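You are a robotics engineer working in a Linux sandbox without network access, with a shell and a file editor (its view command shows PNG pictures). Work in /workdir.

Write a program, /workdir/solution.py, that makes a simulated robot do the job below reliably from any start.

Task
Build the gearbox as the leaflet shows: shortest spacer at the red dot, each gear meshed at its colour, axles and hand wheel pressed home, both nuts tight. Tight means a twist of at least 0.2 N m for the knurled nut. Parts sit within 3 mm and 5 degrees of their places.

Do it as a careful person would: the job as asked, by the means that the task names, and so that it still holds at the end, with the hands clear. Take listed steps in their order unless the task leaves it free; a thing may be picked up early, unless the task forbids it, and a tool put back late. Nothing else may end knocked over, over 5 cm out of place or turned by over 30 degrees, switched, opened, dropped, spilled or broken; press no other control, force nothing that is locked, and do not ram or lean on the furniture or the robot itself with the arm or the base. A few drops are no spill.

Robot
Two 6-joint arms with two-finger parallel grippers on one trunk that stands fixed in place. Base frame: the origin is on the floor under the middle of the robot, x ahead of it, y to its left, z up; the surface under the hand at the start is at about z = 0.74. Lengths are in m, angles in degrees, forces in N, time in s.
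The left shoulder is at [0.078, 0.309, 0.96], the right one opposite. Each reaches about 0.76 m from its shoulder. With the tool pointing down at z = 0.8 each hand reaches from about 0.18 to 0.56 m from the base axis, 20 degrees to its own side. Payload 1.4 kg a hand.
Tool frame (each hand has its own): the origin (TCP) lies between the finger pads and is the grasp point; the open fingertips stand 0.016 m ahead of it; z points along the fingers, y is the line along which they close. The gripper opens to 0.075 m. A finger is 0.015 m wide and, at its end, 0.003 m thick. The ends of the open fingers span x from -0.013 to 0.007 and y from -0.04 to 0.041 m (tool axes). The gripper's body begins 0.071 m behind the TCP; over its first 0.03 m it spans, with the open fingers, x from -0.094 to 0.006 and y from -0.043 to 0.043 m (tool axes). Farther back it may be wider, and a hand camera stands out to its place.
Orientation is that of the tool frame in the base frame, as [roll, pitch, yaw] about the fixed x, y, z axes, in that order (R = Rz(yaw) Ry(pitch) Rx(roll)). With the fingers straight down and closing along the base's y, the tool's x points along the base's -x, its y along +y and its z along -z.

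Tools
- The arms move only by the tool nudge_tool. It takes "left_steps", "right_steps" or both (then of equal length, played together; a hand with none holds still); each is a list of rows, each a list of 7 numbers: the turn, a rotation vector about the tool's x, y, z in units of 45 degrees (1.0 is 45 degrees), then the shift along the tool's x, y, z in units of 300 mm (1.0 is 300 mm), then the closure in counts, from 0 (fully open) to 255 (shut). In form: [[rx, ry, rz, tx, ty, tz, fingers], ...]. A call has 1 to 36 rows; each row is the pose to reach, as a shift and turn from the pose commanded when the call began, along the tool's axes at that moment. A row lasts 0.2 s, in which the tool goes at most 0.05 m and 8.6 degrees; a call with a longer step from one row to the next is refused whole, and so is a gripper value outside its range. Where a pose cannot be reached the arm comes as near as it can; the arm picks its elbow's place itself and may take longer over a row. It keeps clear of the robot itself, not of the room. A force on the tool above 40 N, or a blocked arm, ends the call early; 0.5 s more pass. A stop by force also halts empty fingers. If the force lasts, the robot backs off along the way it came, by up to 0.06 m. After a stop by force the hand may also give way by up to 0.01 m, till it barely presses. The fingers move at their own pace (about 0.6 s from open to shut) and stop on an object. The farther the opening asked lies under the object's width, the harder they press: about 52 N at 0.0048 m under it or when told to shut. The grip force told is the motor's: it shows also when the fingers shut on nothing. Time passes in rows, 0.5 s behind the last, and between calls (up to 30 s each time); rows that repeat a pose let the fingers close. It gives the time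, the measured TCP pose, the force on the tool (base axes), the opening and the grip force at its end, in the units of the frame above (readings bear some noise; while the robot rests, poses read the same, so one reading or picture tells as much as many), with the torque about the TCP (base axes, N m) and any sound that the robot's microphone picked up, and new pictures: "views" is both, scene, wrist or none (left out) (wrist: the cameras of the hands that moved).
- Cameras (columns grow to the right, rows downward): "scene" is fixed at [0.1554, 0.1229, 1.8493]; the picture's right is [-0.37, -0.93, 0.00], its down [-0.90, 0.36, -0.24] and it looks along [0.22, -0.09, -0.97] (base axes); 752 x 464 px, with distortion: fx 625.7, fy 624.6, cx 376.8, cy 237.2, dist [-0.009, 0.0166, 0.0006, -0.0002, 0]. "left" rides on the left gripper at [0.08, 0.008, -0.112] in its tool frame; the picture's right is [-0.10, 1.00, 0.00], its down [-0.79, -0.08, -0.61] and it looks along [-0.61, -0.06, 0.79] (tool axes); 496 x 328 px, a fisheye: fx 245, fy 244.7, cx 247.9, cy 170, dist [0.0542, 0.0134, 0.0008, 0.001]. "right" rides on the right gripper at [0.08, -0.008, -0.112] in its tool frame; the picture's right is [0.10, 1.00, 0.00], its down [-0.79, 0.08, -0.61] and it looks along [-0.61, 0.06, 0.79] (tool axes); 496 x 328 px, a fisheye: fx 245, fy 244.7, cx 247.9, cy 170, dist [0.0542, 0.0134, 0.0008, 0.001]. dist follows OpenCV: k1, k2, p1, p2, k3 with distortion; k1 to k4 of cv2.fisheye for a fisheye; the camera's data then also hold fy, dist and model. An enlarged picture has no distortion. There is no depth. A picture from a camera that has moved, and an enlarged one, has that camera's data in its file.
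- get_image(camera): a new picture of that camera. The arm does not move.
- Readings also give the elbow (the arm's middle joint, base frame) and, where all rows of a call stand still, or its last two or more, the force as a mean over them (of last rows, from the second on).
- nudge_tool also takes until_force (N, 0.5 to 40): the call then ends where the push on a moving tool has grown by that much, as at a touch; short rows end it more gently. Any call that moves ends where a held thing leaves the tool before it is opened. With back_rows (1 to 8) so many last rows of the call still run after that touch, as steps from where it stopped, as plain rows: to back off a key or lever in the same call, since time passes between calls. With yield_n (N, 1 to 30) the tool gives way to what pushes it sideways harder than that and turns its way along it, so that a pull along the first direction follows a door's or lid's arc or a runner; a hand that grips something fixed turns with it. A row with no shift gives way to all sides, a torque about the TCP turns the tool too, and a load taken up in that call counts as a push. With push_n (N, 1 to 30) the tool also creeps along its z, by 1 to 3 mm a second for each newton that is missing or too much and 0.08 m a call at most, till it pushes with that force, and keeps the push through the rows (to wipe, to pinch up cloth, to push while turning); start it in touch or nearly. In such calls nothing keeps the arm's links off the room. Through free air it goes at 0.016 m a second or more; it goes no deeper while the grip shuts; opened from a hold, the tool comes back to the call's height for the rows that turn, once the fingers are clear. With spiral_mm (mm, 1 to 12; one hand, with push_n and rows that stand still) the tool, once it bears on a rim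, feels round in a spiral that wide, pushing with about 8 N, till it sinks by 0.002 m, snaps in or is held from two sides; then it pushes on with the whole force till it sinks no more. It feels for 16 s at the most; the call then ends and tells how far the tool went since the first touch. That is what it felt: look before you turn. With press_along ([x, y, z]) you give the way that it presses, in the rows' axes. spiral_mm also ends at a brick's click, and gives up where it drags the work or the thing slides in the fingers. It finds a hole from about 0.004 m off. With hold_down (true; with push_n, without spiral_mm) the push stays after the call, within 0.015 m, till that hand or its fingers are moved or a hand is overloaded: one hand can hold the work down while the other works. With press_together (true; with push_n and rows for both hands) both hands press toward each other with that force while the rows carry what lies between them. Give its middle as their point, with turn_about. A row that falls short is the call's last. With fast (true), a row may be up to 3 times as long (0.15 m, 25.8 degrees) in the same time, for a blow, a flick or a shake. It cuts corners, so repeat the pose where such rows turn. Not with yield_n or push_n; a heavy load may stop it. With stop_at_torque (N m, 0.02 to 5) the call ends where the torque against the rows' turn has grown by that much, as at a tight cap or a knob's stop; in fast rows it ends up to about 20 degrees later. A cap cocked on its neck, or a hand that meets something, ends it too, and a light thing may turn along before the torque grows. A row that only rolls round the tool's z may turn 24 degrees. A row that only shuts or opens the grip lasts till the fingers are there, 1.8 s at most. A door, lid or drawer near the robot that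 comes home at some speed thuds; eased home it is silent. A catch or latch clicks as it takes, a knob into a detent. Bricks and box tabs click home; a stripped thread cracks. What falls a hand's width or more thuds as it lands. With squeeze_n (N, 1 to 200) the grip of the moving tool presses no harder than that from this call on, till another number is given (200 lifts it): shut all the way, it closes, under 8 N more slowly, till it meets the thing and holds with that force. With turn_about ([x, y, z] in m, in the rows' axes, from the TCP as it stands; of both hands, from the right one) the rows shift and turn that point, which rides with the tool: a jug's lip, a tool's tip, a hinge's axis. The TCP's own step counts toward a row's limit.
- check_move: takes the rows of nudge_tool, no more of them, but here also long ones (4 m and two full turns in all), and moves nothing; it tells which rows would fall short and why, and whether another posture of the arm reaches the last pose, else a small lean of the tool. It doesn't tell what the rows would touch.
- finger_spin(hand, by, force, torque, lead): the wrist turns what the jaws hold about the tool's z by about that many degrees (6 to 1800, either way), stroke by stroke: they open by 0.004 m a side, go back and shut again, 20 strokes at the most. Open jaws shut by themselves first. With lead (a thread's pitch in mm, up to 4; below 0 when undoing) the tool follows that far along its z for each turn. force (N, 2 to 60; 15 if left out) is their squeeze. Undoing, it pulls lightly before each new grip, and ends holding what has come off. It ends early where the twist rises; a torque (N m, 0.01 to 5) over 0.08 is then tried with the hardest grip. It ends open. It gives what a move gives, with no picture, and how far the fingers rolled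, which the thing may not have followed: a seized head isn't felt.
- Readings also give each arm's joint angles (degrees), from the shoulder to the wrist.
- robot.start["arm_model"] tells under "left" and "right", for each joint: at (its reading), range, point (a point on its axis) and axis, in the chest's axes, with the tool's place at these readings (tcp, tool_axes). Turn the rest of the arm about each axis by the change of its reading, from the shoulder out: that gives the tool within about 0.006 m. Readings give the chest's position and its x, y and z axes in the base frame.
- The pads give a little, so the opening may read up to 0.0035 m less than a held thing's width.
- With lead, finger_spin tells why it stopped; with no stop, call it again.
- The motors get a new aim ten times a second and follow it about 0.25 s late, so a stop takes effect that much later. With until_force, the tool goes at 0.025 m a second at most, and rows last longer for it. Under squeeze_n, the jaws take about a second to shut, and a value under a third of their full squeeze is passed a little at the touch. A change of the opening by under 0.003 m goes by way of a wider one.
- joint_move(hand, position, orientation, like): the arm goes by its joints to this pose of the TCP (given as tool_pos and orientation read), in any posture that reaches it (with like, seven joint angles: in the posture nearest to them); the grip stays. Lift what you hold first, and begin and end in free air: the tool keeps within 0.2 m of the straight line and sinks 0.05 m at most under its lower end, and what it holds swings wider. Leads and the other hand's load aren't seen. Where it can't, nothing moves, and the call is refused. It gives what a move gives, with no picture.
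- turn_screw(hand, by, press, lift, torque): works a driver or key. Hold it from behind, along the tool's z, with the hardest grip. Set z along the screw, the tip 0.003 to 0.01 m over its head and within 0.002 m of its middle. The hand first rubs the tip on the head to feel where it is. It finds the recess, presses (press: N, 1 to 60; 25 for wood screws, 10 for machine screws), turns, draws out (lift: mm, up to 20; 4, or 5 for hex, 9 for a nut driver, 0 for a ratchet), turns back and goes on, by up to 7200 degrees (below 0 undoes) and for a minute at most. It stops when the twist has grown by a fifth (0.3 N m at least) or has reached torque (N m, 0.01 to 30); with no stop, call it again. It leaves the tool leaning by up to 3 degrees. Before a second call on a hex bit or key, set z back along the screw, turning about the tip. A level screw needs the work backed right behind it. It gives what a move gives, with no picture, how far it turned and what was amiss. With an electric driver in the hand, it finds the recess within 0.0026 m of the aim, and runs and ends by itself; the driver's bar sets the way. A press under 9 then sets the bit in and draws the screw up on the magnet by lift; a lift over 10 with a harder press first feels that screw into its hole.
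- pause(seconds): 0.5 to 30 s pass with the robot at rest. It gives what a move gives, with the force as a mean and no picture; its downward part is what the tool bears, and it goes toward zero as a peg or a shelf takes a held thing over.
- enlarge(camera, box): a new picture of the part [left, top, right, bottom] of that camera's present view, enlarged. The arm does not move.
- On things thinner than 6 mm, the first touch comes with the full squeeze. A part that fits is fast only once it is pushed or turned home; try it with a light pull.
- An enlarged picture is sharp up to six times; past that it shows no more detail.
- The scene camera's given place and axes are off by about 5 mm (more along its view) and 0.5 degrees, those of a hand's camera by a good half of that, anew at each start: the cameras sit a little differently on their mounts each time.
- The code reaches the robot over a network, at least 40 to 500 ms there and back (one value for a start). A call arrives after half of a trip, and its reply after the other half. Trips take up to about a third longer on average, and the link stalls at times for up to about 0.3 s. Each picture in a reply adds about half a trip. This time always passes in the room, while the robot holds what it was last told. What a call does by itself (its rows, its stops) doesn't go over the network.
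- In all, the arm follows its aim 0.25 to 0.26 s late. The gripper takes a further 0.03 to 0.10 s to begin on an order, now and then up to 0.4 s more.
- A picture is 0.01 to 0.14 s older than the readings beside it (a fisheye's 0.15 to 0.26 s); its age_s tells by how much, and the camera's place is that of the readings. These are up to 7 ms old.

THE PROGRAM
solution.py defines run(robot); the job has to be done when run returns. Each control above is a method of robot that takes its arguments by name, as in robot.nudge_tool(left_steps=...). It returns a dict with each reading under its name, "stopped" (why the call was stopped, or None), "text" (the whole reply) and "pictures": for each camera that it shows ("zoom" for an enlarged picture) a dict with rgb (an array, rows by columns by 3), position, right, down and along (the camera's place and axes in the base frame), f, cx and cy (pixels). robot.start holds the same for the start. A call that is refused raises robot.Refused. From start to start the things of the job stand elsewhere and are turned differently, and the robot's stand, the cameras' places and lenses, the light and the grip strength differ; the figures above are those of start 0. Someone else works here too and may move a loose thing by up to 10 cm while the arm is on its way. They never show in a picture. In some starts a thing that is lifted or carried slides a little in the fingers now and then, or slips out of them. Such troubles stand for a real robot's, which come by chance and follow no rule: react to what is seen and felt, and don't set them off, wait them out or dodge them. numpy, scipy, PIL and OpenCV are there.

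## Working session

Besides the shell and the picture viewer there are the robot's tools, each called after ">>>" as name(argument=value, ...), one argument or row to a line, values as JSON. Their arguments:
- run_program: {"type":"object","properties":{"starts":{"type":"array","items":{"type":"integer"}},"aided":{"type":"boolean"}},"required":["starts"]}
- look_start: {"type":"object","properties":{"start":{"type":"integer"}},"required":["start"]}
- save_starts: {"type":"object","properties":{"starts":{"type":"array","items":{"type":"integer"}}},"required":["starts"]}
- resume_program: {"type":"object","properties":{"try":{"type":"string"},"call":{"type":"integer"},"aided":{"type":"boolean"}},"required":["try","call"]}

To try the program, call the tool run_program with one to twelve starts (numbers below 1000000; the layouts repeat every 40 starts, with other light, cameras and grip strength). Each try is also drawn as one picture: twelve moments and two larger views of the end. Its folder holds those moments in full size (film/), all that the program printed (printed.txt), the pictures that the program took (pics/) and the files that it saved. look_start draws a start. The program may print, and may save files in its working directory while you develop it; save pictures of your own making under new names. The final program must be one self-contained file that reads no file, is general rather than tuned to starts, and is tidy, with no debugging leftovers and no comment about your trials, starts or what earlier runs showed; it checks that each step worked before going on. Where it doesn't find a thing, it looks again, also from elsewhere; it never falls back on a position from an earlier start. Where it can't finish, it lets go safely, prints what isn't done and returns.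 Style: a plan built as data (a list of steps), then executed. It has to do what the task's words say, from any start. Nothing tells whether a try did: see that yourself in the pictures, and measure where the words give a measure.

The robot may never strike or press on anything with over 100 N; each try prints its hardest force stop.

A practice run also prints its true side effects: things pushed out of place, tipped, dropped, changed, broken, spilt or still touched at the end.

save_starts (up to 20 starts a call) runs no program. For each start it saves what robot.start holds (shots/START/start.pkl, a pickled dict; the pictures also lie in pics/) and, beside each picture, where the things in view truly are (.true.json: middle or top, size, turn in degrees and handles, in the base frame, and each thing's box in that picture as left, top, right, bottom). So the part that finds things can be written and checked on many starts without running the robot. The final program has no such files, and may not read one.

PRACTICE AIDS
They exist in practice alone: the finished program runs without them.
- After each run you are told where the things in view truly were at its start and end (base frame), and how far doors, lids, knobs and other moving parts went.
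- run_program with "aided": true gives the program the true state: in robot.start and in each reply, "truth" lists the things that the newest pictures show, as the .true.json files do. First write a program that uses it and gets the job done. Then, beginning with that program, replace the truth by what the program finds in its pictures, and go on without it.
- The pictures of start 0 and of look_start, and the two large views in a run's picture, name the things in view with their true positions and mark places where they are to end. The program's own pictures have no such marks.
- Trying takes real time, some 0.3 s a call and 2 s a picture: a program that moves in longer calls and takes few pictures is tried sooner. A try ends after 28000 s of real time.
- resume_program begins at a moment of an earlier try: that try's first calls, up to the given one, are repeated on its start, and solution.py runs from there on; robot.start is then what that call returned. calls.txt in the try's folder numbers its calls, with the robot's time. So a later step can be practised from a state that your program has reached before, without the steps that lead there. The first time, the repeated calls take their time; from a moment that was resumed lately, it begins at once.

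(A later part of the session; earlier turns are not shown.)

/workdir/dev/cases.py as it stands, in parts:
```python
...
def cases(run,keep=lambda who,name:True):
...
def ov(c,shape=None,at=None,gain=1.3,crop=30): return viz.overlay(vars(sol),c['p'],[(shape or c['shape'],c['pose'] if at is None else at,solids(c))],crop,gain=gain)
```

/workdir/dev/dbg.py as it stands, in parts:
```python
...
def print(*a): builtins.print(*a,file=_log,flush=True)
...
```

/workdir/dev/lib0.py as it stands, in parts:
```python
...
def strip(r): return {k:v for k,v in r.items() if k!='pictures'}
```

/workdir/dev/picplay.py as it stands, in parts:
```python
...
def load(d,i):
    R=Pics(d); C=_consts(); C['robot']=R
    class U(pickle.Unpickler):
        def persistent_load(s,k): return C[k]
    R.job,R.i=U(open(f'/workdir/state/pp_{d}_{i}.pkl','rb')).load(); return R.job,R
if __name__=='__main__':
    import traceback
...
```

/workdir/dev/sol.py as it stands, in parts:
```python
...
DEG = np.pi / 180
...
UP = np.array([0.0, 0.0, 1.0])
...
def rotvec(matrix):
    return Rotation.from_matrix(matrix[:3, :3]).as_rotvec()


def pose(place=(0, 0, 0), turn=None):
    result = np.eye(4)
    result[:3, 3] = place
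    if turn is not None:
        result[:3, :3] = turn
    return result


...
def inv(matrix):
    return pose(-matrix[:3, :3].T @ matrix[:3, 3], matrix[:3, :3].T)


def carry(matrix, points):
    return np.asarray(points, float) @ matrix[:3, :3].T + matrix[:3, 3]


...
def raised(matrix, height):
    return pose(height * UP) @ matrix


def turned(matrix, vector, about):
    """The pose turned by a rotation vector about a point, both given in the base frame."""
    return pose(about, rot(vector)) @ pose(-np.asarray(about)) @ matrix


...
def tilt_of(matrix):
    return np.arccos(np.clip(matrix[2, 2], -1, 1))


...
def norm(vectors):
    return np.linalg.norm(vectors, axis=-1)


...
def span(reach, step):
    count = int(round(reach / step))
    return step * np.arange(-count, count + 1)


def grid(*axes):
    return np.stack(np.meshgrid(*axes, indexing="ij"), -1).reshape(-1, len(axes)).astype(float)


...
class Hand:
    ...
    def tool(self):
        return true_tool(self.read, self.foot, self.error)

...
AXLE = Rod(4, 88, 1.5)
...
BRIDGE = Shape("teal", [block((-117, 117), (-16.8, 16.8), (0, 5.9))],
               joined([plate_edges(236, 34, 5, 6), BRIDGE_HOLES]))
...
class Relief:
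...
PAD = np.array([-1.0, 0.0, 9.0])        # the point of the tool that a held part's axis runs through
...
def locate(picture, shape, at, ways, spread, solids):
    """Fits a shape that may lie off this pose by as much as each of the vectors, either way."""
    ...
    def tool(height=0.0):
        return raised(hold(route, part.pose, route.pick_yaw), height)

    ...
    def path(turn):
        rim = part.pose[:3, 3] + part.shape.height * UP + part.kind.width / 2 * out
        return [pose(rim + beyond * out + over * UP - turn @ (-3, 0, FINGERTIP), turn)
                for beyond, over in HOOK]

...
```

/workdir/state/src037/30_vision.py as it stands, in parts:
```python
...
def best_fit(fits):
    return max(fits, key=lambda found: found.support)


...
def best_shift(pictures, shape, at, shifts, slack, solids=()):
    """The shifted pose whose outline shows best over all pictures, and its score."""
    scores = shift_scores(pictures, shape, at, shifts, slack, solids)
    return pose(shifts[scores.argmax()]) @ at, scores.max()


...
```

View /tmp/a.png

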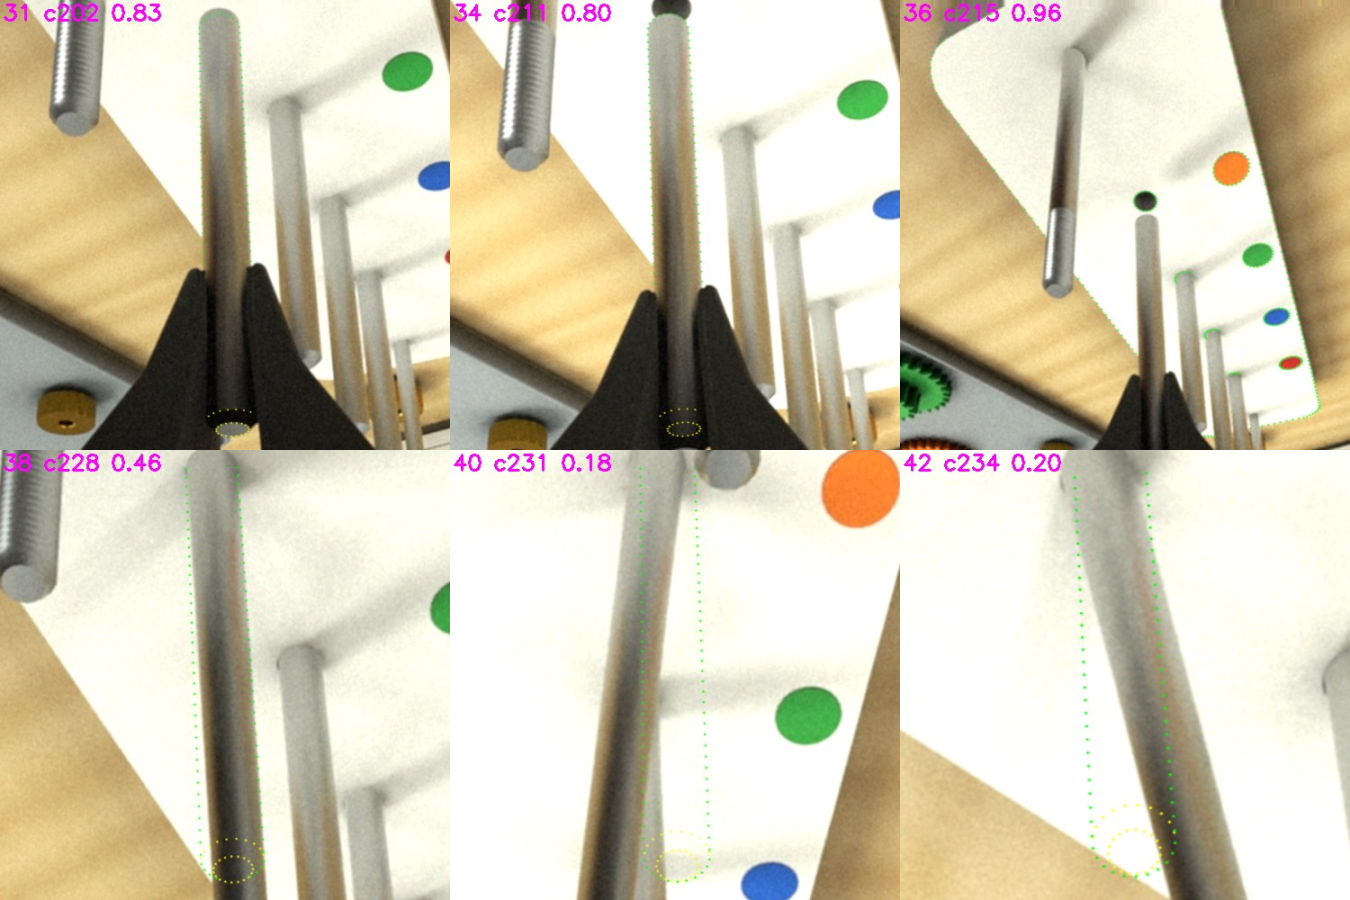

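```bash
cd /workdir && cat > /tmp/t.py <<'EOF'
import re,glob,numpy as np,collections
seat=collections.defaultdict(list); n=0; presses=[]; grips=[]; nosnap=[]
for f in sorted(glob.glob('/workdir/runs/03[1237]*/log.txt')+glob.glob('/workdir/runs/029*/log.txt')):
    T=open(f).read().split('== step ')[1:]
    for t in T:
        L=t.splitlines(); name=L[0].split(' real ')[1].split(' ',1)[1]; tag=f.split('/')[3]+':'+L[0].split()[0]
        s=[float(re.search(r' (\d\.\d\d) \[',l)[1]) for l in L if 'see_seated' in l]
        if s and min(s)<.6: print('seat',tag,name,s)
        if s: seat[name].append(s[0])
        if name in('axle','hand wheel'):
            if 'snap' not in t: nosnap.append(tag)
            P=[[float(x) for x in re.search(r'off \[(.*?)\]',l)[1].split()] for l in L if ' go [-' in l]
            if P: presses.append((round(max(np.hypot(p[0],p[1]) for p in P),1),name,tag))
        if name=='axle':
            n+=1
            if 'TAP False' in t:
                print(tag,re.findall(r'lean (\S+)',t))
                for l in L:
                    if re.search(r'go \[(11|6)\.0|TAP|see_grip',l): print('    ',l.strip()[:110])
print(n,'nosnap',nosnap); print(sorted(presses)[::-1][:14])
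for k,v in seat.items(): print(k,np.percentile(v,[0,5,25,50]).round(2))
EOF
python3 /tmp/t.py | cut -c1-700 | head -150
```

```text
seat 029_start11:12 pillar [0.55]
029_start12:1 ['20']
     v11 see_grip axle 0.94 [-0.8 1.1 0.4] [0.0 0.5 -0.0]
     c140 go [11.0] off [0.2 0.2 14.9] F [-1.5 1.1 7.8]
     c141 go [6.0] off [0.1 -0.4 13.6] F [0.0 0.4 15.4]
     TAP False aside [0.0 0.0] sway [0.0 0.0] h -0.0
     v14 see_grip axle 0.95 [-0.0 -0.0 -0.1] [0.1 0.1 -0.0]
     c149 go [11.0] off [-0.0 0.3 12.4] F [0.0 -0.1 0.0]
     TAP True aside [0.0 0.0] sway [0.0 0.0] h -3.6
seat 029_start12:12 pillar [0.58]
029_start14:3 ['35']
     v29 see_grip axle 0.94 [-0.7 0.3 0.3] [0.2 0.3 -0.0]
     c193 go [11.0] off [-0.4 0.4 14.9] F [0.1 -0.5 7.9]
     c194 go [6.0] off [0.4 0.6 13.9] F [0.6 -0.8 10.4]
     TAP False aside [0.0 0.0] sway [0.0 0.0] h -0.6
     v32 see_grip axle 0.95 [-0.5 0.3 0.0] [0.1 0.3 -0.0]
     c202 go [11.0] off [0.3 0.3 14.0] F [-0.2 0.5 5.8]
     c203 go [6.0] off [-0.3 0.0 12.2] F [-0.4 0.0 10.7]
     TAP False aside [0.0 0.0] sway [0.0 0.0] h -2.2
     v35 see_grip axle 0.95 [0.0 0.0 -0.1] [0.2 0.2 -0.0]
     c211 go [11.0] off [-0.6 0.6 11.0] F [2.5 -1.9 1.5]
     TAP True aside [-1.2 0.6] sway [0.0 0.0] h -4.8
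029_start16:0 ['20']
     v3 see_grip axle 0.97 [-0.2 0.3 1.1] [0.3 0.4 -0.0]
     c113 go [11.0] off [-1.9 -0.5 14.7] F [-0.3 0.7 10.5]
     c114 go [6.0] off [-1.7 -0.6 13.4] F [1.5 0.6 4.9]
     TAP False aside [0.0 0.0] sway [0.0 0.0] h -1.9
     v6 see_grip axle 0.93 [-0.0 -0.1 -0.2] [0.0 0.1 0.0]
     c122 go [11.0] off [0.2 0.2 12.0] F [0.3 0.7 0.6]
     TAP True aside [0.0 0.0] sway [0.0 0.0] h -3.9
029_start44:3 ['20']
     v27 see_grip axle 0.94 [-0.4 0.1 0.4] [-0.0 0.5 0.0]
     c187 go [11.0] off [-1.1 -1.0 15.0] F [2.7 -0.7 9.1]
     c188 go [6.0] off [-0.8 -0.8 13.6] F [2.5 0.2 6.3]
     TAP False aside [0.0 0.0] sway [0.0 0.0] h -1.4
     v30 see_grip axle 0.93 [0.0 0.0 -0.2] [0.1 0.2 0.0]
     c196 go [11.0] off [-0.5 -0.3 12.4] F [0.2 -0.8 1.0]
     TAP True aside [0.0 0.0] sway [0.0 0.0] h -3.4
seat 029_start44:12 pillar [0.55]
seat 031_start80:12 pillar [0.09, 0.09, 0.05, 0.82]
seat 031_start80:13 pillar [0.07, 0.08, 0.06]
seat 031_start81:12 pillar [0.58]
seat 032_start127:14 bridge [0.3, 0.29, 0.33, 0.28, 0.27, 0.26]
seat 033_start161:12 pillar [0.42, 0.5]
seat 033_start165:16 nut [0.59, 0.64]
033_start167:0 ['20']
     v4 see_grip axle 0.97 [0.7 -0.7 -9.4] [-0.9 -0.7 0.0]
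     c116 go [11.0] off [-0.2 -0.2 15.3] F [-0.1 -0.7 12.8]
     c117 go [6.0] off [4.1 -0.2 14.4] F [-1.8 0.4 17.3]
     TAP False aside [0.0 0.0] sway [0.0 0.0] h 0.9
     v7 see_grip axle 0.86 [-2.2 1.4 0.8] [0.7 1.2 0.0]
     c126 go [11.0] off [-0.7 -0.3 15.8] F [-1.7 1.0 10.4]
     c127 go [6.0] off [5.0 -0.7 14.3] F [-2.3 0.3 14.3]
     TAP False aside [0.0 0.0] sway [0.0 0.0] h -5.4
     v10 see_grip axle 0.63 [-2.7 2.0 2.2] [0.3 0.7 -0.0]
     v11 see_grip axle 0.45 [-2.2 1.4 3.1] [-0.3 0.2 -0.0]
     v12 see_grip axle 0.84 [-2.0 1.7 0.4] [0.9 1.1 -0.0]
     c136 go [11.0] off [-1.2 0.5 15.4] F [-2.0 0.0 13.0]
     c137 go [6.0] off [9.7 0.4 13.6] F [-2.2 0.8 16.9]
     TAP False aside [-1.1 0.7] sway [0.0 0.0] h -0.7
     v15 see_grip axle 0.54 [-1.9 1.1 -1.9] [-0.8 -0.5 0.0]
     v16 see_grip axle 0.49 [-0.4 -1.8 -0.1] [0.5 1.3 -0.0]
     v17 see_grip axle 0.53 [-2.5 1.7 1.9] [-0.2 0.3 0.0]
     v18 see_grip axle 0.47 [-2.4 1.1 -6.5] [-1.4 -0.8 -0.1]
     v19 see_grip axle 0.64 [-2.7 2.1 -2.7] [0.2 0.5 0.0]
     v20 see_grip axle 0.53 [-1.5 0.2 1.9] [-0.4 0.3 -0.1]
     v21 see_grip axle 0.84 [-1.0 1.0 -0.5] [0.6 0.5 -0.0]
     c146 go [11.0] off [1.0 0.6 14.7] F [-2.5 2.2 11.3]
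     c147 go [6.0] off [2.7 -0.1 9.7] F [0.2 0.2 4.6]
     TAP True aside [0.0 0.0] sway [0.0 0.0] h -5.6
033_start167:2 ['20']
     v41 see_grip axle 0.93 [-1.0 0.7 0.2] [-0.0 0.3 0.0]
     c217 go [11.0] off [1.5 0.0 15.2] F [-1.4 -0.1 6.5]
     c218 go [6.0] off [1.4 -0.4 14.3] F [-0.5 0.5 16.5]
     TAP False aside [0.0 0.0] sway [0.0 0.0] h 0.3
     v44 see_grip axle 0.93 [-0.1 0.1 -0.2] [0.2 0.2 -0.0]
     c227 go [11.0] off [2.1 0.1 14.9] F [-0.5 -0.8 8.1]
     c228 go [6.0] off [1.8 -0.1 13.9] F [0.1 0.5 14.8]
     TAP False aside [0.0 0.0] sway [0.0 0.0] h 0.2
     v47 see_grip axle 0.94 [-0.2 0.2 0.1] [0.0 0.1 -0.0]
     c237 go [11.0] off [-0.4 0.5 12.5] F [-1.7 0.3 1.5]
     TAP True aside [-1.2 0.6] sway [0.0 0.0] h -3.2
seat 033_start167:12 pillar [0.52, 0.56]
033_start174:3 ['35']
     v29 see_grip axle 0.91 [-1.5 0.7 0.4] [0.1 0.5 -0.0]
     c194 go [11.0] off [-0.8 0.0 14.5] F [2.1 -0.6 9.2]
     c195 go [6.0] off [-0.9 -0.3 14.0] F [-1.1 -0.5 11.1]
     TAP False aside [0.0 0.0] sway [0.0 0.0] h 0.1
     v32 see_grip axle 0.96 [-0.1 0.1 -0.0] [0.0 0.1 -0.0]
     c204 go [11.0] off [0.1 0.5 14.8] F [-3.2 1.0 4.3]
     c205 go [6.0] off [0.4 0.3 13.7] F [-0.7 0.5 9.5]
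     TAP False aside [0.0 0.0] sway [0.0 0.0] h -1.0
     v35 see_grip axle 0.96 [-0.1 0.0 -0.0] [0.0 0.1 -0.0]
     c214 go [11.0] off [-0.7 0.4 13.9] F [-0.8 0.2 1.9]
     c215 go [6.0] off [-0.7 1.7 7.9] F [2.0 -0.7 3.2]
     TAP True aside [-1.2 0.6] sway [0.0 0.0] h -7.6
seat 033_start174:16 nut [0.63, 0.52, 0.7]
seat 033_start178:13 pillar [0.53, 0.57]
seat 037_start204:12 pillar [0.57]
seat 037_start213:3 axle [0.46, 0.18, 0.2, 0.39, 0.12, 0.15, 0.42, 0.13, 0.15, 0.43, 0.19, 0.15]
037_start213:3 ['25']
     v31 see_grip axle 0.83 [-1.1 0.6 -0.4] [-0.1 -0.2 0.0]
     c208 go [11.0] off [-0.3 -0.3 14.8] F [-2.1 1.0 13.0]
     c209 go [6.0] off [5.2 0.1 10.1] F [0.4 -0.3 3.5]
     TAP False aside [0.0 0.0] sway [0.0 0.0] h -5.4
     v34 see_grip axle 0.80 [-2.4 1.1 -3.1] [0.2 0.9 -0.0]
     c217 go [11.0] off [-0.7 -0.1 11.6] F [0.3 0.9 3.0]
     TAP True aside [0.0 0.0] sway [0.0 0.0] h -4.0
seat 037_start213:7 48 mm spacer [0.24, 0.26, 0.3, 0.25, 0.26, 0.19, 0.26, 0.26, 0.24, 0.29, 0.27, 0.25, 0.27, 0.23, 0.18, 0.27, 0.28, 0.19]
seat 037_start65:12 pillar [0.56]
037_start71:1 ['20']
     v12 see_grip axle 0.86 [-0.2 0.1 0.2] [0.2 0.5 -0.0]
     c142 go [11.0] off [-0.9 -0.2 14.3] F [0.4 -0.3 9.0]
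     c143 go [6.0] off [-0.8 0.3 13.4] F [-0.4 0.0 14.1]
     TAP False aside [0.0 0.0] sway [0.0 0.0] h -0.1
     v15 see_grip axle 0.88 [-0.1 -0.0 -0.1] [0.1 0.1 -0.0]
     c152 go [11.0] off [0.2 1.2 11.8] F [0.7 -0.6 1.2]
     TAP True aside [0.0 0.0] sway [0.0 0.0] h -4.0
169 nosnap ['032_start121:3', '032_start131:17', '032_start135:3', '033_start176:17', '037_start213:3', '037_start71:17']
[(np.float64(35.9), 'axle', '037_start213:3'), (np.float64(17.3), 'axle', '033_start167:0'), (np.float64(7.7), 'axle', '032_start123:3'), (np.float64(4.3), 'axle', '037_start67:2'), (np.float64(4.2), 'axle', '029_start14:3'), (np.float64(3.4), 'axle', '037_start67:3'), (np.float64(3.0), 'hand wheel', '033_start166:17'), (np.float64(2.9), 'axle', '029_start14:1'), (np.float64(2.5), 'hand wheel', '037_start204:17'), (np.float64(2.5), 'hand wheel', '033_start167:17'), (np.float64(1.9), 'hand wheel', '037_start64:17'), (np.float64(1.9), 'hand wheel', '031_start83:17'), (np.float64(1.9), 'hand wheel', '029_start44:17'), (np.float64(1.9), 'axle', '037_start67:0')]
axle [0.46 0.86 0.89 0.92]
12 mm spacer [0.67 0.69 0.76 0.82]
24 mm spacer [0.68 0.7  0.78 0.84]
36 mm spacer [0.68 0.72 0.79 0.84]
48 mm spacer [0.24 0.75 0.79 0.82]
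red gear [0.63 0.8  0.86 0.9 ]
blue gear [0.73 0.77 0.83 0.89]
green gear [0.61 0.73 0.88 0.93]
orange gear [0.68 0.72 0.76 0.8 ]
pillar [0.07 0.53 0.74 0.82]
bridge [0.3  0.71 0.84 0.87]
nut [0.59 0.66 0.72 0.75]
hand wheel [0.66 0.75 0.8  0.84]
```

```bash
cd /workdir && cat src/77_stray.py; sed -n '/^def fit(/,$p' src/30_vision.py
```

```text
# ---------------------------------------------------------------- finding a fallen part

CELL = np.array([2.5, 2.5, 4.0])
ROLLING = 220.0                 # how far a part may get from where it was lost
BASE_SIDES = walls(125, 40, 1, (-PLATE, 0)) + [block((-65, 65), (-35, -27), (-1, 0))]


def stray_key(picture, paint, near, bench):
    """How much each pixel looks like a thing of this paint that is not yet known, up to 1. Black
    and steel things are told by being narrow and unlike what lies on both their sides."""
    def unless(key, solids):
        return np.where(picture.open_view(solids), key, 0.15).astype(np.float32)

    alike = LEAFLET.solids + [solid for kind in KINDS.values() if kind.shape.paint == paint
                              for solid in kind.shape.solids]
    known = [(at, solid) for at, solid in bench.solids() if solid in alike]
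    if paint in PAINTS:
        return unless(picture.key(paint), known)
    colours = np.log(picture.rgb / picture.hand.white + 10).astype(np.float32)
    width = 3 + int((30 if paint == "black" else 11) / picture.pixel_size(near))
    darker, lighter = (cv2.morphologyEx(colours, way, np.ones((width, width)))
                       for way in (cv2.MORPH_BLACKHAT, cv2.MORPH_TOPHAT))
    grey = ramp(np.ptp(colours, axis=2), 0.5, 0.3)
    if paint == "black":
        return unless(grey * ramp(darker.min(2), 0.4, 1.0), known)
    key = np.maximum(unless(ramp(darker.max(2), 0.1, 0.3), bench.solids(*FLOORS)),
                     ramp(lighter.max(2), 0.1, 0.3))
    known += [(bench.base, solid) for solid in BASE.solids[1:] + BASE_SIDES]
    return unless(grey * key, known)


def stray_volume(pictures, paint, near, reach, bench):
    """The cells of the space over the bench round a place, and how much the pictures agree that
    each of them holds an unknown thing of this paint."""
    axes = (near[0] + span(reach, CELL[0]), near[1] + span(reach, CELL[1]),
            np.arange(TABLE, 848, CELL[2]))
    places = np.stack(np.meshgrid(*map(np.float32, axes), indexing="ij"), -1)
    total, weights = np.zeros((2, *places.shape[:3]), np.float32)
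    for picture in pictures:
        key, mask = stray_key(picture, paint, np.r_[near[:2], TRAY], bench), picture.open_view()
        for i, strip in enumerate(places):
            pixels = picture.pixels(strip)
            weight = sample(mask, pixels) * ramp(norm(strip - picture.eye), 650, 350)
            total[i] += weight * sample(key, pixels)
            weights[i] += weight
    return places, total / (weights + len(pictures) / 7)


def stances(shape):
    """Turns in which a fallen part may have come to rest."""
    step = min(7 / shape.size, 15 * DEG)
    if shape is BRIDGE:
        return [rot(yaw * UP) @ rot((0, pitch, 0))
                for yaw in span(np.pi, step) for pitch in span(0.24, 0.06)]
    tilts = np.array([60, 70, 80, 90] if shape.is_long else [10, 20, 30, 45, 70, 90]) * DEG
    return [np.eye(3)] + [rot(yaw * UP) @ rot((tilt, 0, 0)) for tilt in tilts
                          for yaw in np.arange(0, 2 * np.pi, step / np.sin(tilt))]


def stray_guesses(pictures, shape, near, reach, bench):
    """Poses in which the shape fills what shows of its paint, with none beside it; best first."""
    places, volume = stray_volume(pictures, shape.paint, near, reach, bench)
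    merit = cv2.blur(volume, (3, 3))
    if shape is not AXLE:
        around = cv2.GaussianBlur(volume, (0, 0), shape.size / CELL[0] / 1.5)
        merit = np.sqrt(merit.clip(0)) * around
    cells = np.argwhere(merit > np.sort(merit.reshape(-1, volume.shape[2]), 0)[-250])
    skin = np.vstack([solid.skin(3) for solid in shape.solids]) - shape.middle
    skin, half = np.random.default_rng(0).permutation(skin)[:80], np.abs(skin).max(0)
    middles, found = places[tuple(cells.T)], []

    def filled(points):
        inside = np.clip(cells[:, None] + np.round(points / CELL).astype(int),
                         0, np.array(volume.shape) - 1)
        return volume[tuple(inside.T)].mean(0)
    for turn in stances(shape):
        foot = middles[:, 2] + (skin @ turn[2]).min()
        cover = filled(skin * (1 - 2.5 / half) @ turn.T) \
            - 0.7 * filled(skin * (1 + 5 / half) @ turn.T) \
            - 0.001 * np.maximum(foot - TRAY, 0) - 0.02 * np.maximum(TABLE - 2 - foot, 0)
        for _ in range(4):
            middle = middles[cover.argmax()]
            found.append((cover.max(), pose(middle - turn @ shape.middle, turn)))
            cover[norm(middles - middle) < 25] = -1
    return [at for _, at in sorted(found, key=lambda each: -each[0])]


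def stray_places(pictures, shape, near, bench):
    """Where round this place a fallen part is most likely to be."""
    places, guesses = [], stray_guesses(pictures, shape, near, ROLLING, bench)
    for at in guesses[:1] + [min(guesses, key=tilt_of)] + guesses:
        if all(norm(carry(at, shape.middle) - other) > 40 for other in places):
            places.append(carry(at, shape.middle))
    return places[:5]


def close_views(hand, place, size, bench):
    """Enlarged pictures of a place, from above and from three sides."""
    tools, solids, around = [], bench.solids(), place + square(size / 2, size / 4)
    margin = clearance(hand, Relief(solids, TABLE + PLATE + STUD_TOP), 0)
    for yaw, lean in itertools.product(span(100, 20) * DEG, np.arange(-15, 50, 6) * DEG):
        turn = tool_turn(hand.bearing(place) + yaw, lean)
        sight = turn @ rot((0, -15 * DEG, 0)) @ UP
        for distance in 1.4 * size + np.arange(170, 300, 20):
            tool = pose(place - distance * sight - turn @ hand.mount[:3, 3], turn)
            if hand.room(tool) > 4 * DEG and margin(tool) == MARGINS[-1]:
                blocked = hidden(place - distance * sight, around, solids)
                tools.append((tool, sight, (1 - blocked.mean()) * sight[2] ** 2))
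                break
    gaps = np.ones(len(tools))
    for _ in range(4 if tools else 0):
        tool, taken, _ = tools[np.argmax(gaps * [merit for _, _, merit in tools])]
        gaps = np.minimum(gaps, [norm(sight - taken) for _, sight, _ in tools])
        travel(hand, tool, bench, opening=10)
        yield hand.look(place + (size + 25) * radial(np.arange(12) / 2))


def stray_starts(pictures, shape, place, solids, bench):
    """Poses near this place from which to fit a shape that may lie in any way."""
    cue, shifts = shape.cues[0], grid(span(6, 2), span(6, 2), span(12, 3))
    guesses = [at for at in stray_guesses(pictures, shape, place, shape.size + 30, bench)
               if norm((carry(at, shape.middle) - place)[:2]) < 20 + shape.size / 4]
    level = [at for at in guesses if tilt_of(at) < DEG][:2]
    scored = [best_shift(pictures, cue, at, shifts, 2, solids) for at in level + guesses[:30]]
    for at, _ in scored[:len(level)] + sorted(scored[len(level):], key=lambda each: -each[1])[:6]:
        at = fit(pictures, cue, at, stray_spread(shape), (4, 3, 2), solids).pose
        yield from both_ways(shape, at)


def stray_spread(shape):
    return np.array([5, 5, 5, 0.15, 0.15, 0.1 * (shape is BRIDGE)])


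def examine(pictures, name, place, bench):
    """The part of this name as close pictures show it lying at about this place, or None."""
    solids = [(at, solid) for at, solid in bench.solids()
              if norm(carry(at, solid.corners.mean(0)) - place) < 170]

    def rated(kind, start):
        shape = kind.shape
        found = refine(pictures, shape, start, start, stray_spread(shape), solids,
                       ((2, 1.5), (1.2, 0.8)))
        count = sum(len(edges_in_view(picture, shape, found.pose, solids)[1])
                    for picture in pictures)
        return found.support + 0.15 * np.log1p(count) - bench.fills(shape, found.pose), found, kind

    kinds = [each[name] for each in (KINDS, OVERTURNED) if name in each]
    options = [rated(kind, start) for kind in kinds
               for start in stray_starts(pictures, kind.shape, place, solids, bench)]
    if not options:
        return None
    for jog in np.random.default_rng(0).normal(size=(30, 6)) * (1.5, 1.5, 3, 0.06, 0.06, 0):
        _, found, kind = max(options, key=lambda option: option[0])
        middle = pose(kind.shape.middle)
        options.append(rated(kind, found.pose @ middle @ twist(jog) @ inv(middle)))
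    least = 0.45 if kind.shape.paint in PAINTS else 0.62
    if found.support < least or bench.fills(kind.shape, found.pose):
        return None
    lowest = min(carry(found.pose, kind.shape.corners), key=lambda corner: corner[2])
    sunk = np.clip(bench.standing(lowest)[2, 3] - lowest[2], 0, 3)
    return Part(name, raised(found.pose, sunk), kind)


def fit(pictures, shape, at, spread, reaches, solids=(), start=None, trust=1.0):
    """Fits the shape's pose to its edges, beginning at `start`. `spread` says how far from `at` it
    may lie, along and about its own axes, and `reaches` how far edges are sought in each round.
    The support is the share of the edges in view that were found."""
    size = 6 + 2 * len(pictures)
    weak = np.r_[spread, [0.3 if len(pictures) > 1 else 1e-4] * (size - 6)]
    prior = np.diag(1 / np.maximum(weak, 1e-6) ** 2)
    state = np.zeros(size)
    if start is not None:
        state[:6] = untwist(inv(at) @ start)
    for reach in reaches:
        now, columns, total = at @ twist(state[:6]), [], 0
        for i, picture in enumerate(pictures):
            edges, pixels, normals = edges_in_view(picture, shape, now, solids)
            if len(pixels) < 4:
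                continue
            grain, own = picture.pixel_size(now[:3, 3]), slice(6 + 2 * i, 8 + 2 * i)
            width = max(2.0, reach / grain)
            miss, seen = find_edges(picture, shape, edges, pixels + state[own] / grain, normals,
                                    width)
            row = np.zeros((len(pixels), size))
            row[:, own] = normals / grain
            for j, nudge in enumerate(1e-4 * np.eye(6)):
                moved = picture.pixels(carry(at @ twist(state[:6] + nudge), edges.points))
                row[:, j] = ((moved - pixels) * normals).sum(1) / 1e-4
            columns.append((row[seen], miss[seen], np.full(seen.sum(), width / 4),
                            edge_weights(normals)[seen]))
            total += len(pixels)
        if total < 10:
            return Fit(at, 0.0, np.zeros((6, 6)))
        rows, misses, grains, shares = (np.concatenate(column) for column in zip(*columns))
        change = np.zeros(size)
        for soft in (4, 2, 1.5, 1, 1, 1):
            weights = trust / ((soft * grains) ** 2 + (misses - rows @ change) ** 2)
            information = rows.T @ (weights[:, None] * rows)
            change = np.linalg.solve(information + prior,
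                                     rows.T @ (weights * misses) - prior @ state)
        state += change
    support = shares[np.abs(misses - rows @ change) < 2 * grains].sum() / total
    return Fit(at @ twist(state[:6]), support, information[:6, :6])
```

```bash
cd /workdir && cat dev/cases.py dev/replay.py | cut -c1-240; cat dev/t_seat.py | cut -c1-240 | head -30; sed -n 11,30p dev/viz.py | cut -c1-200; sed -n '/^def find_edges/,/^def fit(/p;/^def shift_scores/,/^def find_edges/p' src/30_vision.py
```

```text
import sys,pickle,glob; sys.path.insert(0,'/workdir/dev')
import sol
from sol import *
import viz
np.set_printoptions(precision=2,suppress=True,linewidth=200); cv2.setNumThreads(1)
def cases(run,keep=lambda who,name:True):
    for f in sorted(glob.glob(f'/workdir/state/cases_{run}.pkl')):
        st,L=pickle.load(open(f,'rb'))
        class R: start=st
        for first,best,lens,truth in L:
            n,who,c,hn,err,white,read,width,sn,at,ways,spread,near,_,_=first
            if not keep(who,sn): continue
            h=Hand(R,hn); h.error,h.white,h.read,h.width=err,white,read,width; h.read_mount=inv(read)@camera_pose(lens); h.robot=h.reply=None
            yield dict(id=f.split('cases_')[1][:-4].replace('start','')+':%d'%best[0],n=best[0],who=who,p=Picture(lens,h),name=sn,shape=KINDS[sn].shape if sn in KINDS else getattr(sol,sn,None),at=at,ways=ways,spread=spread,near=near,pose=be
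def solids(c):
    if 'solids' not in c: c['solids']=[(a,Solid(s)) for a,s in c['near']]
    return c['solids']
def F(v): return '['+' '.join('%.1f'%x for x in np.ravel(v))+']'
def ov(c,shape=None,at=None,gain=1.3,crop=30): return viz.overlay(vars(sol),c['p'],[(shape or c['shape'],c['pose'] if at is None else at,solids(c))],crop,gain=gain)
import pickle, numpy as np
np.set_printoptions(precision=2,suppress=True,linewidth=200)
def load(d):
    f=open(f'/workdir/runs/{d}/calls.pkl','rb'); st=pickle.load(f); C=[]
    while True:
        try: C.append(pickle.load(f))
        except Exception: break
    return st,C
class End(BaseException): pass
class Replay:
    class Refused(Exception): pass
    def __init__(s,d): s.start,s.C=load(d); s.n=0; s.truth=s.start.get('truth')
    def __getattr__(s,name):
        def call(**k):
            if s.n>=len(s.C): raise End('end')
            n,kk,r=s.C[s.n]
            if n!=name: raise End(f'diverged at {s.n}: {name} vs {n}')
            s.n+=1
            if isinstance(r,str): raise s.Refused(r)
            s.truth=r.get('truth',s.truth)
            return r
        return call
from ck import *
j=restore('027_start14',0); b0=j.bench
for x,y in eval(sys.argv[1]):
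  for yaw in range(0,360,30):
    b=Bench(upright(x,y,762,yaw*DEG)); b.fixtures=[(upright(x+185,12,740),s) for s in LEAFLET.solids]; out=[]
    for i,step in enumerate(PLAN):
        p=Part(step.part,upright(400,350,756,-90*DEG)); R=Relief(b.solids())
        rs=[mount_route(Route(lean/(25*DEG),h,p,lean,py,None,0,0),step,b,R) for h in j.hands for lean in LEANS for py in ((90*DEG,-90*DEG) if step.part=='bridge' else (0,))]
        r=cheapest(rs); b.parts.append(p); b.seat(p,upright(step.x,0,step.level))
        if r.cost>4: out.append(f'{i}:'+('NONE' if r.cost==np.inf else f'{r.hand.name[0]}{r.lean/DEG:.0f}/{r.cost:.1f}d{r.drop}'))
        if step.action=='screw':
            try:
                h,l,ys=widest_stroke(j.hands,p,p.pose,b)
                if np.ptp(ys)<70*DEG: out.append(f'scr{i}:{l/DEG:.0f}/{np.ptp(ys)/DEG:.0f}')
            except Trouble: out.append(f'scr{i}:NONE')
    print(x,y,yaw,*out,flush=True)
def overlay(G,p,items,crop=None,scale=2,gain=1.0):
    im=cv2.resize(np.clip(p.lens['rgb']*float(gain),0,255).astype(np.uint8),None,fx=scale,fy=scale,interpolation=cv2.INTER_CUBIC); allp=[]
    for it in items:
        shape,at=it[:2]; sol=it[2] if len(it)>2 else ()
        e,px,n=G['edges_in_view'](p,shape,at,sol)
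        for q,o in zip(px,e.outline):
            q=(q+.5)*scale-.5; allp.append(q)
            cv2.circle(im,(int(q[0]*16),int(q[1]*16)),14,(0,255,0) if o else (255,255,0),-1,cv2.LINE_AA,4)
    if crop and allp:
        a=np.array(allp); c=(a.min(0)+a.max(0))/2; h=np.ptp(a,axis=0).max()/2+crop
        im=cv2.getRectSubPix(im,(int(2*h),int(2*h)),(float(c[0]),float(c[1])))
    return im
def shift_scores(pictures, shape, at, shifts, slack, solids=()):
    """The outline scores, as a mean over all pictures and all of the shape's cues."""
    total = []
    for cue in shape.cues:
        scores, counts = zip(*(outline_scores(p, cue, at, shifts, slack, solids) for p in pictures))
        if sum(counts):
            total.append(np.average(scores, 0, counts))
    return np.mean(total, 0) if total else np.zeros(len(shifts))


def best_shift(pictures, shape, at, shifts, slack, solids=()):
    """The shifted pose whose outline shows best over all pictures, and its score."""
    scores = shift_scores(pictures, shape, at, shifts, slack, solids)
    return pose(shifts[scores.argmax()]) @ at, scores.max()


def find_edges(picture, shape, edges, pixels, normals, reach):
def find_edges(picture, shape, edges, pixels, normals, reach):
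    """How far out along its normal each edge is seen (pixels), and whether it is seen at all."""
    steps = span(reach + 1.5, 0.5)
    places = pixels[:, None] + steps[:, None] * normals[:, None]
    colours = sample(picture.rgb, places)
    change = norm(colours[:, 4:] - colours[:, :-4])
    strength = change / (colours[:, 2:-2].max(2) + 25)
    if shape.paint != "steel":
        key = sample(picture.key(shape.paint), places[:, :-4] - 1.5 * normals[:, None]) \
            - sample(picture.key(shape.paint), places[:, 4:] + 1.5 * normals[:, None])
        strength *= np.where(edges.outline[:, None], ramp(key, 0, 0.3), 1)
    peak = (change[:, 1:-1] >= change[:, :-2]) & (change[:, 1:-1] > change[:, 2:])
    merit = peak * np.tanh(strength[:, 1:-1] / 0.25) * (1 - 0.4 * (steps[3:-3] / reach) ** 2)
    row, best = np.arange(len(pixels)), merit.argmax(1) + 1
    before, here, after = (change[row, best + i] for i in (-1, 0, 1))
    between = np.clip(0.5 * (before - after) / np.minimum(before - 2 * here + after, -1e-6), -1, 1)
    return steps[2:-2][best] + 0.5 * between, peak[row, best - 1] & (strength[row, best] > 0.07)


def fit(pictures, shape, at, spread, reaches, solids=(), start=None, trust=1.0):
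```

```bash
cd /workdir && export OMP_NUM_THREADS=1 && cat dev/mkcases.py | cut -c1-250; sed -n 14p dev/cases.py | cut -c230-; ls state | grep cases_ | tr '\n' ' '
```

```text
import sys,pickle,os; sys.path.insert(0,'/workdir/dev')
from replay import load
for d in sys.argv[1:]:
    st,C=load(d); o=sum(1 for _ in open(f'/workdir/runs/{d}/calls.txt'))-len(C); f=open(f'/workdir/runs/{d}/locate.pkl','rb'); out={}
    while True:
        try: r=pickle.load(f)
        except EOFError: break
        c=r[2]
        if c not in out: lens=C[c-1-o][2]['pictures']; out[c]=[r,r,lens.get('zoom') or lens[r[3]],C[c-1-o][2].get('truth')]
        elif r[-1]>out[c][1][-1]: out[c][1]=r
    pickle.dump((st,list(out.values())),open(f'/workdir/state/cases_{d}.pkl','wb'))
ear,pose=best[-2],sup=best[-1],truth=truth)
cases_026_start0.pkl cases_026_start1.pkl cases_026_start10.pkl cases_026_start11.pkl cases_026_start2.pkl cases_026_start3.pkl cases_026_start4.pkl cases_026_start5.pkl cases_026_start6.pkl cases_026_start7.pkl cases_026_start8.pkl cases_026_start9.pkl cases_B026_start0.pkl cases_B026_start1.pkl cases_B026_start10.pkl cases_B026_start11.pkl cases_B026_start2.pkl cases_B026_start4.pkl cases_B026_start5.pkl cases_B026_start7.pkl 
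```

```bash
cd /workdir && export OMP_NUM_THREADS=1 && python3 dev/mkcases.py $(ls runs | grep -E '^03[37]_start') && cat > /tmp/t.py <<'EOF'
import sys; sys.path.insert(0,'/workdir/dev')
from cases import *
L=list(cases('03[37]*',lambda w,n:w=='see_grip' and n=='axle'))
for c in L: c['p'].hand.lens={k:v for k,v in c['p'].hand.lens.items() if k!='rgb'}
pickle.dump([{k:v for k,v in c.items() if k!='shape'} for c in L],open('/tmp/ax.pkl','wb')); print(len(L))
ims=[]
for c in L:
    t=[t for t in c['truth'] if 'axle' in t['name']]; t=min(t,key=lambda t:norm(1000*np.array(t['centre'])-carry(c['pose'],(0,0,44))))
    if t['tilt']>1 or abs(1000*t['foot_top_z'][0]-c['pose'][2,3])>1.5:
        print(c['id'],'%.2f'%c['sup'],'tilt %.1f'%(tilt_of(c['pose'])/DEG),t['tilt'],'z %.1f'%c['pose'][2,3],t['foot_top_z'])
        if t['tilt']>1: ims.append(ov(c,crop=None,gain=1.6))
viz.grid(ims[:6],3,size=480)
EOF
python3 /tmp/t.py
```

```text
105
033_167:7 0.86 tilt 1.4 4 z 775.6 [0.774, 0.862]
033_167:12 0.84 tilt 4.3 7 z 776.1 [0.774, 0.863]
033_167:21 0.84 tilt 10.6 11 z 776.3 [0.775, 0.863]
037_213:4 0.97 tilt 1.0 0 z 778.3 [0.78, 0.868]
037_213:34 0.80 tilt 1.1 4 z 771.0 [0.775, 0.863]
```

View /tmp/a.png

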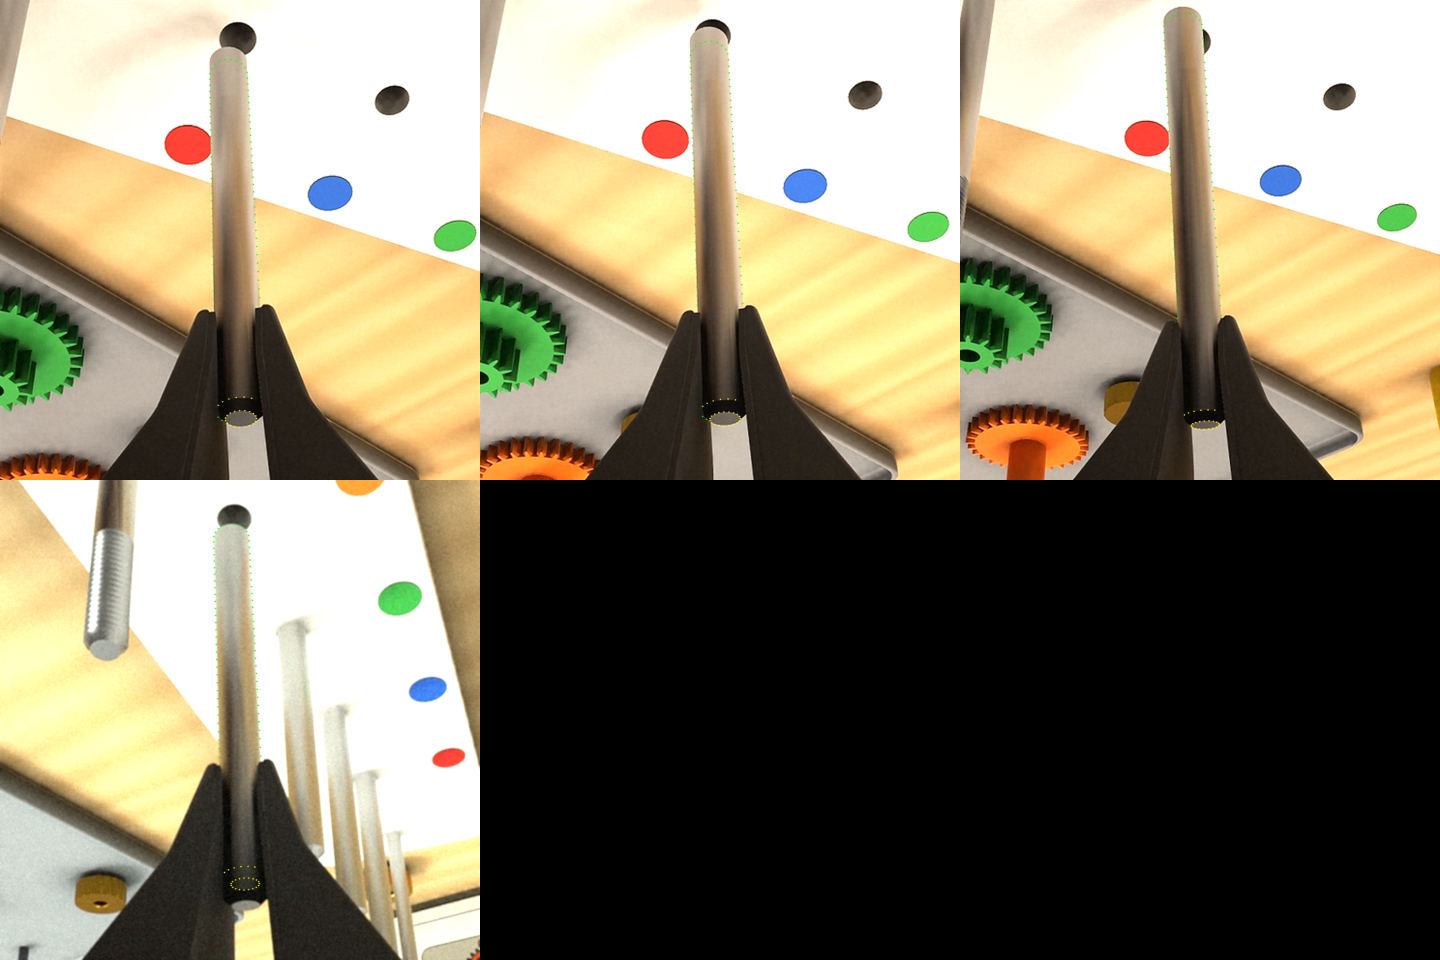

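```bash
cd /workdir && export OMP_NUM_THREADS=1 && sed -n '/^def outline_scores/,/^def shift_scores/p' src/30_vision.py; cat > dev/t_grip.py <<'EOF'
import sys,time; sys.path.insert(0,'/workdir/dev')
from cases import *
def old(p,shape,at0,sol_):
    spread=(2,2,3,.02,.02,.02*(shape is BRIDGE)); across=p.tool[:3,1]; fits=[]
    for tilt in np.array([0,-3,3,-6,6,-10,10])*DEG:
        at=turned(at0,tilt*across,carry(p.tool,PAD)); f=locate(p,shape,at,[12*UP,2*across,0*UP],spread,sol_)
        fits.append(f._replace(support=f.support-.7*abs(tilt)))
        if f.support>.75: break
    return best_fit(fits)
def new(p,shape,at0,sol_,pen=.3):
    spread=(2,2,3,.02,.02,.02*(shape is BRIDGE)); across=p.tool[:3,1]
    shifts=grid(span(12,.5),span(1.5,.5))@np.array([UP,across])
    def tilted(t): return turned(at0,t*across,carry(p.tool,PAD))
    tilt=max(span(14,1)*DEG,key=lambda t:best_shift([p],shape,tilted(t),shifts,3 if isinstance(shape,Gear) else .6,sol_)[1]-pen*abs(t))
    fits=[]
    for t in {0,tilt}:
        f=locate(p,shape,tilted(t),[12*UP,2*across,0*UP],spread,sol_); fits.append(f._replace(support=f.support-.02*(t!=0)))
    return best_fit(fits)
if __name__=='__main__':
    name=sys.argv[1]; L=list(cases('03[37]*',lambda w,n:w=='see_grip' and name in n)); L=[c for c in L if tilt_of(c['pose'])<1.05*DEG or name!='axle']; L=L[::max(1,len(L)//int(sys.argv[2]))]
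    for fn in sys.argv[3].split(','):
        for tilt,slide in ((0,0),(2,0),(-2,6),(4,0),(7,0),(-4,3)):
            E=[];t0=time.time()
            for c in L:
                p=c['p']; ref=c['pose']; base=turned(ref,rotvec(c['at']@inv(ref)),carry(p.tool,PAD))
                at=raised(turned(base,tilt*DEG*p.tool[:3,1],carry(p.tool,PAD)),slide) if tilt else c['at']
                f=globals()[fn](p,c['shape'],at,[]); d=(f.pose-ref)[:3,3]
                E.append([norm(d[:2]),abs(d[2]),norm(rotvec(f.pose@inv(ref))[:2])/DEG])
            E=np.array(E); print(name,fn,tilt,slide,len(L),'median',np.median(E,0),'90%',np.percentile(E,90,0),'max',E.max(0),'%.2fs'%((time.time()-t0)/len(L)),flush=True)
EOF
(python3 dev/t_grip.py axle 32 old > /tmp/g1.txt 2>&1 & python3 dev/t_grip.py axle 32 new > /tmp/g2.txt 2>&1; wait; cat /tmp/g1.txt /tmp/g2.txt)
```

```text
def outline_scores(picture, shape, at, shifts, slack, solids=()):
    """How well the outline shows (up to 1) with the shape shifted by each of `shifts`, and how
    many of its points are in view. An edge counts if it lies within `slack` of its place."""
    edges, _, normals = edges_in_view(picture, shape, at, solids)
    keep = np.flatnonzero(edges.outline)
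    if len(keep) < 6:
        return np.zeros(len(shifts)), 0
    some = keep[np.linspace(0, len(keep) - 1, min(len(keep), 90)).astype(int)]
    points, weights = carry(at, edges.points[some]), edge_weights(normals[some]) / len(some)
    across = max(1.3, slack / picture.pixel_size(at[:3, 3])) * normals[some]
    scores = [contrast(picture, shape.paint, picture.pixels(points + batch), across) @ weights
              for batch in np.array_split(shifts[:, None], 1 + len(shifts) // 500)]
    return np.concatenate(scores), len(keep)


def shift_scores(pictures, shape, at, shifts, slack, solids=()):
axle old 0 0 33 median [0. 0. 0.] 90% [0. 0. 0.] max [0. 0. 0.] 0.02s
axle old 2 0 33 median [0.17 0.27 0.23] 90% [1.14 0.44 1.46] max [2.17 6.47 2.13] 0.03s
axle old -2 6 33 median [1.68 0.61 1.73] 90% [2.19 0.77 2.21] max [2.62 0.89 2.46] 0.03s
axle old 4 0 33 median [0.08 0.12 0.1 ] 90% [0.13 0.22 0.23] max [3.31 6.42 4.31] 0.06s
axle old 7 0 33 median [0.08 0.12 0.1 ] 90% [0.91 0.26 0.9 ] max [5.38 6.52 8.04] 0.17s
axle old -4 3 33 median [0.93 0.25 0.77] 90% [3.47 2.25 4.  ] max [4.05 4.16 5.52] 0.09s
axle new 0 0 33 median [0. 0. 0.] 90% [0. 0. 0.] max [0. 0. 0.] 0.19s
axle new 2 0 33 median [0.12 0.21 0.18] 90% [0.25 0.33 0.33] max [2.17 0.42 1.79] 0.19s
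axle new -2 6 33 median [0.1  0.12 0.07] 90% [0.19 0.23 0.19] max [1.77 0.58 1.91] 0.20s
axle new 4 0 33 median [0.08 0.13 0.1 ] 90% [0.91 0.22 0.9 ] max [2.38 6.42 3.67] 0.21s
axle new 7 0 33 median [0.08 0.13 0.1 ] 90% [2.09 1.59 2.83] max [5.51 6.97 8.08] 0.23s
axle new -4 3 33 median [0.02 0.03 0.03] 90% [0.06 0.08 0.09] max [1.21 0.12 0.94] 0.21s
```

```bash
cd /workdir && export OMP_NUM_THREADS=1 && cat > /tmp/t.py <<'EOF'
import sys; sys.path.insert(0,'/workdir/dev')
from t_grip import *
L=pickle.load(open('/tmp/ax.pkl','rb')); ims=[]
for c in L:
    c['shape']=AXLE; p=c['p']; ref=c['pose']
    if tilt_of(ref)>1.05*DEG:
        f=new(p,AXLE,c['at'],[]); print('REAL',c['id'],'%.1f'%(tilt_of(f.pose)/DEG),f.pose[2,3].round(1),round(f.support,2)); continue
    base=turned(ref,rotvec(c['at']@inv(ref)),carry(p.tool,PAD))
    for tilt in (4,7):
        at=turned(base,tilt*DEG*p.tool[:3,1],carry(p.tool,PAD))
        f=new(p,AXLE,at,[]); d=(f.pose-ref)[:3,3]
        if norm(d)>2:
            print(c['id'],tilt,d,round(f.support,2),round(c['sup'],2))
            if tilt==4: ims.append(ov(c,at=f.pose,crop=None,gain=1.5))
viz.grid(ims[:8],4,size=370)
EOF
python3 /tmp/t.py
```

```text
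033_161:29 7 [-4.11  3.54  6.61] 0.64 0.92
033_163:13 4 [-1.58  0.73  1.92] 0.78 0.96
033_163:13 7 [-1.58  0.73  1.92] 0.78 0.96
REAL 033_165:31 1.1 778.2 0.98
033_166:23 4 [-4.   1.   3.7] 0.67 0.81
033_166:23 7 [-6.21  1.49  6.17] 0.62 0.81
REAL 033_167:7 4.0 774.8 0.96
REAL 033_167:12 7.4 775.5 0.96
REAL 033_167:21 12.1 776.2 0.94
033_174:12 4 [-3.33  2.23  4.43] 0.67 0.95
033_174:12 7 [-6.74  4.79  0.6 ] 0.63 0.95
033_174:29 4 [-1.93  1.39  6.42] 0.75 0.91
033_174:29 7 [-1.93  1.39  6.42] 0.73 0.91
033_174:35 7 [-4.47  2.91  4.18] 0.83 0.96
033_178:12 4 [-3.74  1.74  5.08] 0.71 0.96
033_178:12 7 [-3.74  1.74  5.08] 0.71 0.96
REAL 033_178:29 1.2 776.5 0.97
REAL 033_179:22 1.2 777.4 0.94
037_210:3 7 [-5.1   4.74 -6.56] 0.59 0.94
REAL 037_213:34 4.9 773.9 0.88
037_215:28 4 [-2.62  1.23  2.92] 0.73 0.91
037_215:28 7 [-5.14  2.42  5.82] 0.73 0.91
037_64:20 7 [-0.51  4.49  5.5 ] 0.72 0.93
037_64:28 7 [-0.66  5.47  6.97] 0.61 0.95
037_67:11 4 [-1.24  1.79 -0.19] 0.82 0.97
037_67:11 7 [-1.24  1.79 -0.19] 0.82 0.97
REAL 037_71:3 1.1 777.7 0.87
```

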